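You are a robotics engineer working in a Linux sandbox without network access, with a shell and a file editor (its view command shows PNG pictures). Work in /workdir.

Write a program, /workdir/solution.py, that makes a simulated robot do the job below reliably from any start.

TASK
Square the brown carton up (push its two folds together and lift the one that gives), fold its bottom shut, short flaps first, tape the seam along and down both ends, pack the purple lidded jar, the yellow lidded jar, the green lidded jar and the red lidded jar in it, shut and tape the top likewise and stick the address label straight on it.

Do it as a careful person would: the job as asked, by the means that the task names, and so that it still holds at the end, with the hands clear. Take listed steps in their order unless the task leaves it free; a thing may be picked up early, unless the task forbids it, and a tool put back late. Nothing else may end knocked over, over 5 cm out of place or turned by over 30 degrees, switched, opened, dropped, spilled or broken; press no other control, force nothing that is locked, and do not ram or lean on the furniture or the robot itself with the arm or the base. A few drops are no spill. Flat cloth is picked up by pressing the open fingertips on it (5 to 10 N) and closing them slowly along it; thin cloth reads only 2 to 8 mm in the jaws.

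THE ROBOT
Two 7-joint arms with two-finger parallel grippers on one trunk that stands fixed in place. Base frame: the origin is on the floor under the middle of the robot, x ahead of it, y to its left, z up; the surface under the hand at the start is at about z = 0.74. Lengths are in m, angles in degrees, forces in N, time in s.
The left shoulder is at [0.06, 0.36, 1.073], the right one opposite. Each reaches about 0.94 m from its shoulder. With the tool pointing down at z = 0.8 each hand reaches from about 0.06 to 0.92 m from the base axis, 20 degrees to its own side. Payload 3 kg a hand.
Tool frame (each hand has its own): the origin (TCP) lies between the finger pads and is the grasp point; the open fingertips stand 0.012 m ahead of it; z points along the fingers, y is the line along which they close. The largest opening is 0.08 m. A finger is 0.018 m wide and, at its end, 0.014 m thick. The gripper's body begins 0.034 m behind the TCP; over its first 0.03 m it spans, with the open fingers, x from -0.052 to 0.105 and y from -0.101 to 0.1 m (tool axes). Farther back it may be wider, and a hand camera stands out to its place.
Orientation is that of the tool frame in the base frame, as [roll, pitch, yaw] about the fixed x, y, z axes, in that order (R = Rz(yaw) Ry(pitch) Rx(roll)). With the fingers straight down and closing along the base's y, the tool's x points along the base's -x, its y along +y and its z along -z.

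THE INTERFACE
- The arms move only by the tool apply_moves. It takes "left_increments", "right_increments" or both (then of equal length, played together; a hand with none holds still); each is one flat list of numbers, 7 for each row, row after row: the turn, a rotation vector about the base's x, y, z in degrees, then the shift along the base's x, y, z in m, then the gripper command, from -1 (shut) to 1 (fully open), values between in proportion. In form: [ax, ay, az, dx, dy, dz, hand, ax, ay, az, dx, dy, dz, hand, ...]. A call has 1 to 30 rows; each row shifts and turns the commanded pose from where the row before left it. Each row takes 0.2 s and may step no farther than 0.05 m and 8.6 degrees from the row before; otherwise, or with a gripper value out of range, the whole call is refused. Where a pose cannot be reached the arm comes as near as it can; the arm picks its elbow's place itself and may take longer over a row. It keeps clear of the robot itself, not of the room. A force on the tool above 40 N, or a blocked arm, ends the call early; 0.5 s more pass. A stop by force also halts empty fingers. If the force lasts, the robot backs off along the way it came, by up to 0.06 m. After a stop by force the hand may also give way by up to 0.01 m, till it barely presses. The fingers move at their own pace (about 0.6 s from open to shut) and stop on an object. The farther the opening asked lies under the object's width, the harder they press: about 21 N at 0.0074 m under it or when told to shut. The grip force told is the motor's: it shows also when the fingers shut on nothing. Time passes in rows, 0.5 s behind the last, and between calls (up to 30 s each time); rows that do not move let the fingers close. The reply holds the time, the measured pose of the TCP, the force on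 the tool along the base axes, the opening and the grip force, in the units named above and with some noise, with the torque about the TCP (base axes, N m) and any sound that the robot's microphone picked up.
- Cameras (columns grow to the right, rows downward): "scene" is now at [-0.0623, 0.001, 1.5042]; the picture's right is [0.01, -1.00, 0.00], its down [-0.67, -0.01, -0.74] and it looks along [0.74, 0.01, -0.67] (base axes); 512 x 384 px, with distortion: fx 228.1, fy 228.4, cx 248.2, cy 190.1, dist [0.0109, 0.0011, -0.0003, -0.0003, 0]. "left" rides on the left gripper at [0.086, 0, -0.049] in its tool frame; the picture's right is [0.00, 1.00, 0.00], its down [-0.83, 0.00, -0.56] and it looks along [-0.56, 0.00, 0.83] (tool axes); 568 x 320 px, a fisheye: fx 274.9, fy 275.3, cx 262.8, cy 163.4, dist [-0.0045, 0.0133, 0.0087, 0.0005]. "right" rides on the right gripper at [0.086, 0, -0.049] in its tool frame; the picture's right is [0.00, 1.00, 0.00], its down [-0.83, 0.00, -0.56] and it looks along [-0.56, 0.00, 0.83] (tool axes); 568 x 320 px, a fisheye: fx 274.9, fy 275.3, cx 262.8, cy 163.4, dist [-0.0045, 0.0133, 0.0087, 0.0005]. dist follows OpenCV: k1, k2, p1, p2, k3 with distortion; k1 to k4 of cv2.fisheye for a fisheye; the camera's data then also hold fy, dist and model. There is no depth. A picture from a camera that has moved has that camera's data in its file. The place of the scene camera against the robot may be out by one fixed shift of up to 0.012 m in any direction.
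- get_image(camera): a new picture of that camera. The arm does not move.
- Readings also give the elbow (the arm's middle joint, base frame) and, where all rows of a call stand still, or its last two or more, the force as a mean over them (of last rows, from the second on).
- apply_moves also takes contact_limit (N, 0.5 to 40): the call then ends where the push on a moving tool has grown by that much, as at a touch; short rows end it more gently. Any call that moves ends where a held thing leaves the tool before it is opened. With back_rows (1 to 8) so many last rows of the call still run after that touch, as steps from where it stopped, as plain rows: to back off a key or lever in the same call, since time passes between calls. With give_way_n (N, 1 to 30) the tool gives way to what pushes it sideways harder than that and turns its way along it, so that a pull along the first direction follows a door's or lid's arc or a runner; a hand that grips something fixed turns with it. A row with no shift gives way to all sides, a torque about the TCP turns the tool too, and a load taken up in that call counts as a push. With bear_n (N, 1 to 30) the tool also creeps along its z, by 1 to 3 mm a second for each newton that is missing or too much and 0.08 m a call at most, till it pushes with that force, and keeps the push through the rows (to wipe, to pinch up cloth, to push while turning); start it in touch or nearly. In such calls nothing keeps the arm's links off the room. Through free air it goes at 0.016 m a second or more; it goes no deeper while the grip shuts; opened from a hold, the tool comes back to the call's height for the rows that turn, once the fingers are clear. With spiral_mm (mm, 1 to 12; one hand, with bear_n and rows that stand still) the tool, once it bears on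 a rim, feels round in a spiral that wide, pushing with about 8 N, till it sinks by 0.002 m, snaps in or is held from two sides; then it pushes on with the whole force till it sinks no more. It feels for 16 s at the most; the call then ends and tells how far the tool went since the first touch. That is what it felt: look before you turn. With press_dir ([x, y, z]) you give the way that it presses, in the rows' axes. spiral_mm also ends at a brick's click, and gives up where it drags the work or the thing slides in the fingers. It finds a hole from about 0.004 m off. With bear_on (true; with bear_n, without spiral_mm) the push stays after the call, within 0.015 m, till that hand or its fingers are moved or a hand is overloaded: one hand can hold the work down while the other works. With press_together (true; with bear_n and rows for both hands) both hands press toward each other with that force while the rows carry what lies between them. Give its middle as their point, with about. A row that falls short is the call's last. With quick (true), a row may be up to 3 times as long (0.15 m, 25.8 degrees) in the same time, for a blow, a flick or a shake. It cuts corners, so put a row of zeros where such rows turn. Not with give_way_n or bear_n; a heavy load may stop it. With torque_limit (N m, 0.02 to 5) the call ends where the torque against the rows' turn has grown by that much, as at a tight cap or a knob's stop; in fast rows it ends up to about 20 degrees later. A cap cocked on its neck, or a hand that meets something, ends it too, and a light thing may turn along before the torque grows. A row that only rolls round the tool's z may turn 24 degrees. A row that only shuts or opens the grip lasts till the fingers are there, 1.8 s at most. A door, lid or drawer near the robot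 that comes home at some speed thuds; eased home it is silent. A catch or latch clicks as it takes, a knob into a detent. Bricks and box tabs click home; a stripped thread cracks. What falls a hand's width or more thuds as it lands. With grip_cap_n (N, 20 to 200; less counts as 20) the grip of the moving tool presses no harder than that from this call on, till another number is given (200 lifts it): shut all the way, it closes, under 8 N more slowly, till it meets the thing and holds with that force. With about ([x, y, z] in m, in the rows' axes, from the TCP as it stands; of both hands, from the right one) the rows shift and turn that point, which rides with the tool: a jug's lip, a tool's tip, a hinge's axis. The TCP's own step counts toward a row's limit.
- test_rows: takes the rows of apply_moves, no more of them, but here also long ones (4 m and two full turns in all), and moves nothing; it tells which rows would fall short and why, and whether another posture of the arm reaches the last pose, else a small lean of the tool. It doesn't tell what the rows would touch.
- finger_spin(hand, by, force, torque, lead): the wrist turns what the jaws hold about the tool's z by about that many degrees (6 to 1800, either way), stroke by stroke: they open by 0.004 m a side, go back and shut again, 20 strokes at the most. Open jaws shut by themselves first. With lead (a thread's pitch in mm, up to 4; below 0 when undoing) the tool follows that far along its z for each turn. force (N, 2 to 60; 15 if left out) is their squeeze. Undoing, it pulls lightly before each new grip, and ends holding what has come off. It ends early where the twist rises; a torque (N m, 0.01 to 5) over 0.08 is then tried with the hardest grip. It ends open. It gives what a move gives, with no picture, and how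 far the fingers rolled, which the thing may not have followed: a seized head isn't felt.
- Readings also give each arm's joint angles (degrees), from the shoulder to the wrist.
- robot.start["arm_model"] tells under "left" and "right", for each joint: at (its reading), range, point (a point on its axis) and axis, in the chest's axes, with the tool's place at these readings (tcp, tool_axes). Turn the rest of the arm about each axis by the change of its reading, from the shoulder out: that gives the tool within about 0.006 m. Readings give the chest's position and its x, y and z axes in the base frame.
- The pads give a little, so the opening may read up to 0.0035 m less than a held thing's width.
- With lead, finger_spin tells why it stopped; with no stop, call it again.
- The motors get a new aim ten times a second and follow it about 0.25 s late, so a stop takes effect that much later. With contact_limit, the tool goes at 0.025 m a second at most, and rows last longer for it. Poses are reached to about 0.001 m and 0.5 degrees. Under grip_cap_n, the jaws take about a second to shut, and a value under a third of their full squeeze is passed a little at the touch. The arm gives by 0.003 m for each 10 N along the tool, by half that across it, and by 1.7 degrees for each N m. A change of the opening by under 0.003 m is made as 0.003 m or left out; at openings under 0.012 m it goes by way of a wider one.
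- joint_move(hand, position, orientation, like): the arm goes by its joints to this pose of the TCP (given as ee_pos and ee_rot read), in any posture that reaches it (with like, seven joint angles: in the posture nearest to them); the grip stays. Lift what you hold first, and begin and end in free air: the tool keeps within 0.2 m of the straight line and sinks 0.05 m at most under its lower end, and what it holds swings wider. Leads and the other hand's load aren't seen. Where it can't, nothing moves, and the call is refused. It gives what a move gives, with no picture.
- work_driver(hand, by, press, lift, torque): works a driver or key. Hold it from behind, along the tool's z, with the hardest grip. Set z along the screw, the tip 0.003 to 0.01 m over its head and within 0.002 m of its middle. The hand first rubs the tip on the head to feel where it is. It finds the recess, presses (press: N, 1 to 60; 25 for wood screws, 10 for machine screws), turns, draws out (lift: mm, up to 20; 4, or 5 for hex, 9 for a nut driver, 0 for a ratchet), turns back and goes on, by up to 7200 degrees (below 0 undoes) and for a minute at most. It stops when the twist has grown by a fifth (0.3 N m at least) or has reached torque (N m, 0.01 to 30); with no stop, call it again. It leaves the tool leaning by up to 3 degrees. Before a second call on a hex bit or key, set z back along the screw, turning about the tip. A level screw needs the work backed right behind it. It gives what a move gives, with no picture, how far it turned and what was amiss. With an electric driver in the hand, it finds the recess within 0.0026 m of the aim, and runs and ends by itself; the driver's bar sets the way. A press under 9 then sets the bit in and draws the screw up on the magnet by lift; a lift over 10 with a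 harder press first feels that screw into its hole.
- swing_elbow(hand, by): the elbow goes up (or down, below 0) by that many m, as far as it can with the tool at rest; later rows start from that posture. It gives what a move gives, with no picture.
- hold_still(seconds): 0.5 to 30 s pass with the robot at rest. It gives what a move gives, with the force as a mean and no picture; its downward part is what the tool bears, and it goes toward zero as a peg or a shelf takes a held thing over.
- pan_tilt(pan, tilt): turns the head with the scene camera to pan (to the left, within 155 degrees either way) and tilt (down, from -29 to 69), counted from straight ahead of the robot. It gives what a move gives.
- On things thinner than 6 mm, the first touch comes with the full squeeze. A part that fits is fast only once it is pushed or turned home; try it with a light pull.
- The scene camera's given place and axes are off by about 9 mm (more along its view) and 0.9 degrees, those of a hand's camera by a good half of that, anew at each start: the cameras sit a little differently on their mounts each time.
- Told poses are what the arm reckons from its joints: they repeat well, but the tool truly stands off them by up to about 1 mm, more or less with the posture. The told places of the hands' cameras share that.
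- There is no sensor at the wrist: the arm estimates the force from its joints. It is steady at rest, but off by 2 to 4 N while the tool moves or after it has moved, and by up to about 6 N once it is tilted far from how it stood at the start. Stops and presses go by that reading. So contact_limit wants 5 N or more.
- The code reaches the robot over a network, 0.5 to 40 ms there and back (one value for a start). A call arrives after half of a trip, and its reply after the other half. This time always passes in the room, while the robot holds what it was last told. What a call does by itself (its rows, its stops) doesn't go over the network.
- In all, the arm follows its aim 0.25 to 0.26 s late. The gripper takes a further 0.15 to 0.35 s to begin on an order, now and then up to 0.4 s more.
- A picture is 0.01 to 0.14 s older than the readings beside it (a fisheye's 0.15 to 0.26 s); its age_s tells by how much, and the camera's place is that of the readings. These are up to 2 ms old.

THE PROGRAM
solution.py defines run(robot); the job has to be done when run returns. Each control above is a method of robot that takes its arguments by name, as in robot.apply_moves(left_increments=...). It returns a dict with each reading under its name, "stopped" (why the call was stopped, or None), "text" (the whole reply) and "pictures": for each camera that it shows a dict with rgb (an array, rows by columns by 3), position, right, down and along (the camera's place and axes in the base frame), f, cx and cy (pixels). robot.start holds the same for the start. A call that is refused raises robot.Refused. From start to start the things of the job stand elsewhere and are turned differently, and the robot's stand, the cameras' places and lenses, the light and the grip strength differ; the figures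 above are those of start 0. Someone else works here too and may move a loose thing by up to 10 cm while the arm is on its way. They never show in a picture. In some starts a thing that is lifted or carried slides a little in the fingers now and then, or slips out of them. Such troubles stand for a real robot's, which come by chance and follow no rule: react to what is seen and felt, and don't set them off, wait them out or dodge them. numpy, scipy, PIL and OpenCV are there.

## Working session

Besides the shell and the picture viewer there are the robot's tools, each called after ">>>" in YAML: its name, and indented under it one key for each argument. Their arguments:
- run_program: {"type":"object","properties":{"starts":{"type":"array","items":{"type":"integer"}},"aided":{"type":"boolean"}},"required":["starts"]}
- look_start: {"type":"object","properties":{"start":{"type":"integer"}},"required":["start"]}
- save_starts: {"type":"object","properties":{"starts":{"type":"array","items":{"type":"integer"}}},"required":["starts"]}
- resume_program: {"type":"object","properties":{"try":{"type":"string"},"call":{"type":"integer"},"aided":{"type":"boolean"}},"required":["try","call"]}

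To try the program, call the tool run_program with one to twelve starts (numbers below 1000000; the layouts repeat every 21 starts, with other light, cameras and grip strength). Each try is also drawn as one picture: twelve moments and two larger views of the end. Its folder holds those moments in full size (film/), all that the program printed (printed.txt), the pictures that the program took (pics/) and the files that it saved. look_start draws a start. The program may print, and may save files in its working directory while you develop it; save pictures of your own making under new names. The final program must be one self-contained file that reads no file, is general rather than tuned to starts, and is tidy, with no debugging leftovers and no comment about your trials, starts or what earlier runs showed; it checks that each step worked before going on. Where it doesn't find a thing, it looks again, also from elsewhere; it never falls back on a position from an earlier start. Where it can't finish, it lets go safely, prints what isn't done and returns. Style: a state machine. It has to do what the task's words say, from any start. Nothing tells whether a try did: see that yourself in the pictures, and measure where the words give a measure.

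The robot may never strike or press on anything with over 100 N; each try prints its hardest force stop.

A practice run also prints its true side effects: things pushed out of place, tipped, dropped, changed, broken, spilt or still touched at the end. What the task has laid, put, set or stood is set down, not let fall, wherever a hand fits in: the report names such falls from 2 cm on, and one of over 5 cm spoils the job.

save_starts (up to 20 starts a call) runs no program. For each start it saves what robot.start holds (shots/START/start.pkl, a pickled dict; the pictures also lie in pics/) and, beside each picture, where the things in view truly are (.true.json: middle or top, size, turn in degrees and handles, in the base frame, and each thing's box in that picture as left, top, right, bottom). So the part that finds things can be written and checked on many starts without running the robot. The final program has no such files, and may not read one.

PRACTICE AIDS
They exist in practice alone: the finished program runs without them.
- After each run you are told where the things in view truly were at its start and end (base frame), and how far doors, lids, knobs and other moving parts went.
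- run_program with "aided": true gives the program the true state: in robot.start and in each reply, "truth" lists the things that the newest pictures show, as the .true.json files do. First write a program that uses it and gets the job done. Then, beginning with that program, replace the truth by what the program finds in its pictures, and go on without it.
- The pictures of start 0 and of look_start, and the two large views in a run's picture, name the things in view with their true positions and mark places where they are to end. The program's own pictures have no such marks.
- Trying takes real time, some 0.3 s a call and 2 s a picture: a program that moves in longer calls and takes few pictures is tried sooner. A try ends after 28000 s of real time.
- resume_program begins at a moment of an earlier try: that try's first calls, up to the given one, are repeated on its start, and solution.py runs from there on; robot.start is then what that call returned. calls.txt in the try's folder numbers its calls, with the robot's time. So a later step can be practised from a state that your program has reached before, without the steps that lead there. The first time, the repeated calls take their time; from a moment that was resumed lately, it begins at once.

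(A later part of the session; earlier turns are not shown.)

```bash
cd /workdir; ls; ls src tools; wc -l src/*.py; ls runs | tail -20
```

```text
Run 057: long replays on start 0 can diverge (random slips). Label pinch at pitch 42 w/ raise 20mm OK (use swing like=(-50,57,58,108,-135,25,10)).
exp
pics
runs
shots
solution.py
src
start0
tmp
tools
src:
a_base.py
b_see.py
c_job.py
dev.py

tools:
aik.py
build.py
kin.py
last.sh
lib0.py
log.sh
logp.py
mk.sh
mont.py
starts.py
sum.sh
tlog.sh
views.py
  249 src/a_base.py
    5 src/b_see.py
  534 src/c_job.py
  284 src/dev.py
 1072 total
041_start19
042_start0
043_start0
044_start0
045_start0
046_start0
047_start0
048_start0
049_start0
050_start0
051_start0
052_start0
053_start0
054_start0
055_start0
056_start0
057_start0
058_start1
058_start2
058_start3
```

```bash
cd /workdir; cat src/a_base.py src/b_see.py src/dev.py
```

```text
"""Erects a flat carton, tapes its bottom, packs four jars, tapes its top and labels it."""
import math

import cv2
import numpy as np
from scipy.optimize import least_squares
from scipy.spatial.transform import Rotation

# ---------------------------------------------------------------- geometry

X, Y, Z = np.eye(3)
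HANDS = ("left", "right")
SIDE = {"left": 1, "right": -1}
OPEN, SHUT = 1.0, -1.0

TABLE = 0.74            # height of the table top
TIP = 0.012             # the fingertips stand this far ahead of the TCP
FINGER_HALF = 0.009     # half the width of a finger
FINGER_THICK = 0.014
WRIST = 0.207           # from the TCP to the wrist
UPRIGHT_REACH = 0.788   # from the shoulder, with the fingers straight down
SHOULDER = {h: np.array([0.06, SIDE[h] * 0.36, 1.073]) for h in HANDS}


def vec(*values):
    return np.array(values, float)


def unit(v):
    return np.asarray(v, float) / np.linalg.norm(v)


def sind(angle):
    return math.sin(math.radians(angle))


def cosd(angle):
    return math.cos(math.radians(angle))


def rot(axis, angle):
    return Rotation.from_rotvec(unit(axis) * math.radians(angle)).as_matrix()


def heading(angle):
    return vec(cosd(angle), sind(angle), 0)


def level(point, z):
    return vec(point[0], point[1], z)


def frame(z, x):
    """Tool orientation with the fingers along z and the camera toward x."""
    z = unit(z)
    x = unit(x - z * np.dot(x, z))
    return np.column_stack([x, np.cross(z, x), z])


def leaning(outward, lean):
    """Fingers down, with the hand leaning to the side that its camera is on."""
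    return frame(-Z * cosd(lean) - outward * sind(lean), outward)


def between(a, b, share):
    return (1 - share) * np.asarray(a, float) + share * np.asarray(b, float)


def of(hand, value):
    """A hand's value out of a pair for left and right, or the one value that both share."""
    return value if np.isscalar(value) else value[HANDS.index(hand)]


def opening(gap):
    """The gripper command for a gap between the fingers."""
    return gap / 0.04 - 1


DOWN = frame(-Z, -X)


class Setback(Exception):
    """A step did not have its effect."""


# ---------------------------------------------------------------- arms


class Arms:
    """Moves the hands through waypoints (position, orientation, grip); None keeps a value."""

    def __init__(self, robot):
        self.robot = robot
        self.reading = dict(robot.start)
        self.aim = {h: self.pose(h) for h in HANDS}
        self.grip = {h: float(np.clip(opening(self.gap(h)), SHUT, OPEN)) for h in HANDS}
        self.sounds = []

    def pose(self, hand):
        turn = Rotation.from_euler("xyz", self.reading[hand + "_ee_rot"], degrees=True)
        return vec(*self.reading[hand + "_ee_pos"]), turn.as_matrix()

    def force(self, hand):
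        return vec(*self.reading[hand + "_wrist_force"])

    def torque(self, hand):
        return vec(*self.reading[hand + "_wrist_torque"])

    def gap(self, hand):
        return self.reading[hand + "_finger_gap"]

    def call(self, control, **arguments):
        reply = getattr(self.robot, control)(**arguments)
        self.reading.update(reply)
        self.sounds += [line for line in reply["text"].splitlines() if line.startswith("heard")]
        return reply

    def heard(self, sound):
        return any(sound in line for line in self.sounds)

    def wait(self, seconds):
        self.call("hold_still", seconds=seconds)

    def go(self, left=None, right=None, step=0.04, turn=7.0, **options):
        """Returns True if the hands got through, False if a contact stopped them."""
        paths = {h: [w] if isinstance(w, tuple) else w for h, w in zip(HANDS, (left, right)) if w}
        rows, ends = self._rows(paths, step, turn)
        count = len(next(iter(rows.values())))
        for first in range(0, count, 30):
            part = {h + "_increments": np.ravel(rows[h][first:first + 30]).tolist() for h in rows}
            reply = self.call("apply_moves", **part, **options)
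            short = [h for h in rows for line in reply["text"].splitlines()
                     if line.startswith(h) and "reach" in line]
            for h in rows:
                self.grip[h] = rows[h][min(first + 30, count) - 1][6]
            if reply["stopped"] or short:
                for h in rows:
                    self.aim[h] = self.pose(h)
                if reply["stopped"] and "contact_limit" in options:
                    return False
                raise Setback(reply["stopped"] or f"the {short[0]} hand fell short of its aim")
        for h in rows:
            self.aim[h] = ends[h][:2]
        return True

    def _rows(self, paths, step, turn):
        rows = {h: [] for h in paths}
        now = {h: (*self.aim[h], self.grip[h]) for h in paths}
        for i in range(max(map(len, paths.values()))):
            legs, count = {}, 1
            for h, path in paths.items():
                given = (path[i] if i < len(path) else ()) + (None,) * 3
                goal = tuple(old if new is None else new for old, new in zip(now[h], given))
                shift = goal[0] - now[h][0]
                spin = Rotation.from_matrix(goal[1] @ now[h][1].T).as_rotvec(degrees=True)
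                count = max(count, math.ceil(np.linalg.norm(shift) / step - 1e-6),
                            math.ceil(np.linalg.norm(spin) / turn - 1e-6))
                legs[h], now[h] = (spin, shift), goal
            for h, (spin, shift) in legs.items():
                rows[h] += [[*(spin / count), *(shift / count), float(now[h][2])]] * count
        return rows, now

    def move(self, hand, path, **options):
        return self.go(**{hand: path}, **options)

    def both(self, path_of, **options):
        return self.go(**{h: path_of(h) for h in HANDS}, **options)

    def shifted(self, hand, by):
        return (self.aim[hand][0] + by,)

    def set_grip(self, hand, grip):
        self.move(hand, [(None, None, grip)] * 4)

    def swing(self, hand, position, orientation, like):
        """Goes by the joints, into the posture nearest to `like`."""
        angles = Rotation.from_matrix(orientation).as_euler("xyz", degrees=True)
        reply = self.call("joint_move", hand=hand, position=position.tolist(),
                          orientation=angles.tolist(), like=list(like))
        self.aim[hand] = self.pose(hand) if reply["stopped"] else (position, orientation)
        if reply["stopped"]:
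            raise Setback(reply["stopped"])


# ---------------------------------------------------------------- the things

CARD = 0.0036           # thickness of the board
HALF_LENGTH = 0.0968    # from the carton's middle to a short flap's hinge
HALF_WIDTH = 0.0718     # from the carton's middle to a long flap's hinge
WALL = 0.101
FLAP = 0.07
LONG_FLAP = {"left": "left", "right": "right"}      # the flaps that each hand works
SHORT_FLAP = {"left": "near", "right": "far"}


class Flat:
    """The carton on its side; the middle of its lowest long wall is at `middle`."""

    def __init__(self, middle, yaw, angle=2.0):
        self.middle, self.yaw, self.angle = level(middle, 0), yaw, angle
        self.turn = rot(Z, yaw)

    def at(self, x, y, z):
        """x runs along the tube from the bottom flaps to the top flaps, y toward the left fold."""
        return self.middle + self.turn @ vec(x, y, z)


class Carton:
    """The standing carton: u runs along its seam, away from the robot, and v to the left of it."""

    def __init__(self, middle, yaw, upright, skew=0.0, flaps=None):
        self.yaw, self.upright, self.skew = yaw, upright, skew
        self.lid = level(middle, TABLE + WALL + CARD + (0 if upright else 0.0687))
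        self.u, self.v = heading(yaw), heading(yaw + 90)
        self.flaps = dict(flaps or {"left": 0.0, "right": 0.0, "near": 0.0, "far": 0.0})

    def at(self, u, v, z):
        """A point measured from the middle of the shut upper face."""
        return self.lid + u * self.u + v * self.v + z * Z

    def hinge(self, flap):
        """The middle of an upper flap's hinge, and the way outward from its wall."""
        outward = {"left": self.v, "right": -self.v, "far": self.u, "near": -self.u}[flap]
        if flap in ("left", "right"):
            return self.lid + HALF_WIDTH * outward - CARD / 2 * Z, outward
        return self.lid + HALF_LENGTH * outward - 1.5 * CARD * Z, outward

    def on_flap(self, flap, angle, radius, face, lean, clear=0.0):
        """Fingertip on the outer (+1) or inner (-1) face of a flap; angles count inward from upright."""
        hinge, outward = self.hinge(flap)
        along = cosd(angle) * Z - sind(angle) * outward
        normal = cosd(angle) * outward + sind(angle) * Z
        tool = leaning(outward, lean)
        return hinge + radius * along + face * (0.011 + clear) * normal - 0.003 * tool[:, 2], tool

    def at_rim(self, flap, angle, lap, lean):
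        """The finger's side against the free edge of a splayed flap, its tip `lap` below that edge."""
        hinge, outward = self.hinge(flap)
        tool = leaning(outward, lean)
        rim = hinge + FLAP * (cosd(angle) * Z - sind(angle) * outward)
        return rim + (FINGER_HALF + 0.0015) * tool[:, 0] + (lap - TIP) * tool[:, 2], tool


GUN_HOLD = vec(-0.048, -0.017, -0.003)      # points of the tape gun, from its middle, as it lies
GUN_ROLLER = vec(0.141, -0.050, 0.0)
ROLLER_RADIUS = 0.0125
JAR_RADIUS, JAR_HEIGHT, JAR_TOP = 0.026, 0.064, 0.814
JARS = ("purple", "yellow", "green", "red")
LABEL_LENGTH, LABEL_WIDTH = 0.114, 0.076


class Eyes:
    def __init__(self, arms):
        self.arms = arms


# ================================================================ DEV HARNESS (never in the final program)
import sys, pickle, base64, builtins, inspect, json, time


def log(*a):
    with open('log.txt', 'a') as f:
        builtins.print(*a, file=f)


def r1(a, n=1):
    return [round(float(x), n) for x in a]


HAND_BOXES = dict(body=((-0.032, -0.1, -0.105), (0.032, 0.1, -0.034)), box=((-0.052, -0.035, -0.10), (-0.03, 0.035, -0.034)),
                  stalk=((0.03, -0.02, -0.075), (0.105, 0.02, -0.034)), wrist=((-0.045, -0.045, -0.27), (0.045, 0.045, -0.10)))


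def box_points(lo, hi):
    g = [np.linspace(a, b, max(2, int((b - a) / 0.02) + 1)) for a, b in zip(lo, hi)]
    return np.array(np.meshgrid(*g)).reshape(3, -1).T


HAND_PTS = {k: box_points(*b) for k, b in HAND_BOXES.items()}


def box_dist(P, lo, hi):
    return np.linalg.norm(np.maximum(0, np.maximum(np.array(lo) - P, P - np.array(hi))), axis=1).min()


def clearances(before, kw, things):
    worst = {}
    poses = {}
    n = 1
    for h in HANDS:
        p, R = vec(*before[h + '_ee_pos']), Rotation.from_euler('xyz', before[h + '_ee_rot'], degrees=True).as_matrix()
        poses[h] = [(p, R)]
        for row in np.reshape(kw.get(h + '_increments', []), (-1, 7)):
            p, R = p + row[3:6], Rotation.from_rotvec(row[:3], degrees=True).as_matrix() @ R
            poses[h].append((p, R))
        n = max(n, len(poses[h]))
    obst = {'table': (vec(0.95, 0, 0.72), np.eye(3), vec(0.4, 0.7, 0.02)), 'leaflet': (vec(1.0, 0, 0.85), np.eye(3), vec(0.04, 0.25, 0.12))}
    for name, t in things.items():
        if 'jar' in name or 'label' in name or 'gun' in name:
            if t['centre'][2] < 0.82 and t.get('size'):
                obst[name.split()[0] if 'jar' in name else name.split()[-1]] = (vec(*t['centre']), rot(Z, t['yaw']), vec(*t['size']) / 2)
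    for i in range(n):
        P = {h: poses[h][min(i, len(poses[h]) - 1)] for h in HANDS}
        for h in HANDS:
            if len(poses[h]) == 1:
                continue
            o = HANDS[1 - HANDS.index(h)]
            for part, pts in HAND_PTS.items():
                W = pts @ P[h][1].T + P[h][0]
                L = (W - P[o][0]) @ P[o][1]
                for other, b in HAND_BOXES.items():
                    k = 'hands'
                    d = box_dist(L, *b)
                    if d < worst.get(k, (9,))[0]:
                        worst[k] = (d, f'{h[0]}.{part}-{other}')
                for k, (c, R, half) in obst.items():
                    d = box_dist((W - c) @ R, -half, half)
                    if d < worst.get(k, (9,))[0]:
                        worst[k] = (d, f'{h[0]}.{part}')
    return ' '.join(f'[{k} {w} {d * 1000:.0f}]' for k, (d, w) in worst.items() if d < (0.02 if k == 'hands' else 0.012) and not (k == 'gun' and w[0] == 'r'))


class Proxy:
    """counts and logs the calls; keeps the truth"""

    def __init__(s, robot, first):
        s.r, s.n, s.start, s.Refused = robot, first, robot.start, robot.Refused
        s.things = {t['name']: t for t in robot.start.get('truth') or []}
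        s.fresh = set()
        s.job = None

    def __getattr__(s, name):
        def f(**kw):
            where = [f'{x.function}:{x.lineno}' for x in inspect.stack(0)[1:8]
                     if x.function not in ('call', 'go', 'move', 'both', 'f', 'run', 'set_grip', 'swing', 'wait', 'shoot', 'work')][:1]
            s.n += 1
            near = clearances(s.job.arms.reading, kw, s.things) if name == 'apply_moves' else ''
            try:
                r = getattr(s.r, name)(**kw)
            except s.r.Refused as e:
                log(s.n, name, where, 'REFUSED', e)
                raise
            for t in r.get('truth') or []:
                s.things[t['name']] = t
                s.fresh.add(t['name'])
            if name == 'hold_still' and kw['seconds'] < 1:
                return r
            if name == 'get_image':
                p = dict(r['pictures'][kw['camera']])
                rec = dict(n=s.n, cam=kw['camera'], pic=p, truth=r.get('truth'), where=where, state=s.job and s.job.state,
                           reading={k: v for k, v in s.job.arms.reading.items() if k not in ('pictures', 'truth', 'text', 'arm_model')})
                rec['pic']['rgb'] = cv2.imencode('.png', np.ascontiguousarray(p['rgb']))[1].tobytes()
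                if KEEP:
                    pickle.dump(rec, open(f'view_{s.n:04d}.pkl', 'wb'))
                return r
            hs = [h for h in HANDS if h + '_increments' in kw or kw.get('hand') == h] or HANDS
            line = f"{s.n} t{r['time']:.0f} {where[0] if where else name}"
            for h in hs:
                line += (f" |{h[0].upper()} {r1(1000 * vec(*r[h + '_ee_pos']), None)} F{r1(r[h + '_wrist_force'])} g{r[h + '_finger_gap'] * 1000:.1f}")
                q = r[h + '_joint angles']
                m = np.minimum(np.array(q) - [-164, -99, -164, 6, -164, -33, -209], np.array([164, 99, 164, 174, 164, 179, 119]) - q)
                if VERBOSE or m.min() < 12:
                    line += f" q{r1(q, None)}"
                tq = vec(*r[h + '_wrist_torque'])
                if np.abs(tq).max() > 0.5:
                    line += f" T{r1(tq, 2)}"
            line = line.replace(', ', ',')
            for l in r['text'].splitlines():
                if l.startswith('heard') or 'reach' in l:
                    line += ' >> ' + l[:150]
            if r['stopped']:
                line += ' STOP ' + str(r['stopped'])
            log(line + (' NEAR ' + near if near else ''))
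            return r
        return f


def abbreviate(P, names):
    c = P.things.get('brown carton', {})
    s = f"c={c.get('centre')} yaw={c.get('yaw')} tilt={c.get('tilt')} "
    s += ' '.join(''.join(w[0] if w != 'back' else 'k' for w in n.split()[2:]) + '=' + str(round(t['now']))
                  for n, t in sorted(P.things.items()) if 'now' in t and 'carton' in n and n in names)
    return s


def plain(v):
    if isinstance(v, (Flat, Carton)):
        return ('__obj__', type(v).__name__, dict(v.__dict__))
    return v


def recorded(f):
    def g(s, *a):
        P = s.arms.robot
        n0 = P.n
        s.arms.wait(0.5)
        out = f(s, *a)
        if KEEP:
            pickle.dump(dict(method=f.__name__, args=[plain(x) for x in a], first=n0 + 1, last=P.n, out=plain(out), state=P.job.state,
                             fresh=set(P.fresh), things=dict(P.things)), open(f'case_{n0 + 1:04d}_{f.__name__}.pkl', 'wb'))
        return out
    return g


class TruthEyes:
    def __init__(s, arms):
        s.arms = arms

    def look(s, *cams):
        P = s.arms.robot
        P.fresh = set()
        for c in cams:
            s.arms.call('get_image', camera=c)
        return P.things

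    def shoot(s, *cams):
        s.arms.wait(0.5)
        s.look(*cams)
        return cams

    def calibrate(s, views):
        pass

    def need(s, names, *cams):
        T = s.look(*cams)
        miss = [n for n in names if n not in s.arms.robot.fresh]
        if miss:
            fresh = s.arms.robot.fresh
            s.look('scene')
            s.arms.robot.fresh |= fresh
            miss = [n for n in names if n not in s.arms.robot.fresh]
            if miss:
                log('   stale', miss)
        return T

    def table_edge(s, views):
        return 0.55

    @recorded
    def flat(s, guess=None):
        T = s.need(['brown carton'], 'left', 'right')
        log('   FLAT', abbreviate(s.arms.robot, s.arms.robot.fresh))
        c = T['brown carton']
        return Flat(c['centre'], c['yaw'] + 90, 180 - T['brown carton back wall']['now'])

    @recorded
    def carton(s, guess):
        walls = ['brown carton', 'brown carton back wall', 'brown carton left wall', 'brown carton right wall']
        T = s.need(walls, 'left', 'right')
        f, k, l, r = (vec(*T[n]['centre']) for n in walls)
        mid = (f + k + l + r) / 4
        u = unit(level(r - l, 0)); u *= np.sign(u @ guess.u)
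        w = unit(level(k - f, 0)); w *= np.sign(w @ guess.v)
        yaw = math.degrees(math.atan2(u[1], u[0]))
        skew = math.degrees(math.atan2(w[1], w[0])) - 90 - yaw
        c = Carton(mid, yaw, guess.upright, skew)
        for name, p in zip(('front', 'back', 'left', 'right'), (f, k, l, r)):
            key = ('left' if (p - mid) @ c.v > 0 else 'right') if name in ('front', 'back') else ('far' if (p - mid) @ c.u > 0 else 'near')
            c.flaps[key] = T.get(f"brown carton {name} {'top' if guess.upright else 'bottom'} flap", {}).get('now', 0)
        log(f"   CARTON {r1(mid * 1000)} yaw {yaw:.1f} skew {skew:.1f} tilt {T['brown carton']['tilt']}", {k: round(v) for k, v in c.flaps.items()})
        return c

    def thing(s, name, cam):
        t = s.need([name], cam)[name]
        log('   SEEN', name, t['centre'], t['yaw'], t['tilt'])
        return vec(*t['centre']), t['yaw']

    @recorded
    def gun(s, guess=None):
        return s.thing('red tape gun', 'right')

    @recorded
    def jar(s, colour, guess=None):
        return s.thing(colour + ' lidded jar', 'left')[0]

    @recorded
    def label(s, guess=None):
        p, yaw = s.thing('address label', 'right')
        return p, yaw + 90


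def snapshot(job):
    A = job.arms
    keep = {k: v for k, v in job.__dict__.items() if k not in ('arms', 'eyes', 'step')}
    eyes = {k: v for k, v in job.eyes.__dict__.items() if k not in ('arms', 'real')}
    pickle.dump(dict(n=A.robot.n, job={k: plain(v) for k, v in keep.items()}, eyes={k: plain(v) for k, v in eyes.items()},
                     aim=A.aim, grip=A.grip, things=A.robot.things), open(f'snap_{A.robot.n:04d}_{job.state}.pkl', 'wb'))


def restore(job, S):
    def rich(v):
        if isinstance(v, tuple) and len(v) == 3 and isinstance(v[0], str) and v[0] == '__obj__':
            o = object.__new__(globals()[v[1]]); o.__dict__.update(v[2]); return o
        return v
    job.__dict__.update({k: rich(v) for k, v in S['job'].items()})
    job.eyes.__dict__.update({k: rich(v) for k, v in S['eyes'].items()})
    job.arms.aim, job.arms.grip = S['aim'], S['grip']
    job.arms.robot.things = {**S['things'], **job.arms.robot.things}


class Halt(BaseException):
    pass


def run(robot):
    S = pickle.loads(base64.b64decode(SNAP)) if SNAP else None
    P = Proxy(robot, S['n'] if S else 0)
    job = Job(P)
    P.job = job
    if EYES:
        job.eyes = globals()[EYES](job.arms)
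    if S:
        restore(job, S)
    if BEGIN:
        job.state = BEGIN
    step = job.step
    def stepped():
        log(f'== {job.state} (after call {P.n})')
        snapshot(job)
        if job.state == UNTIL:
            raise Halt
        try:
            return step()
        except Setback as e:
            log('SETBACK', job.state, e)
            for c in ('left', 'right', 'scene'):
                job.arms.call('get_image', camera=c)
            if STRICT:
                raise Halt
            raise
    job.step = stepped
    try:
        job.work()
    except Halt:
        pass
    except Exception:
        import traceback
        log(traceback.format_exc())
```

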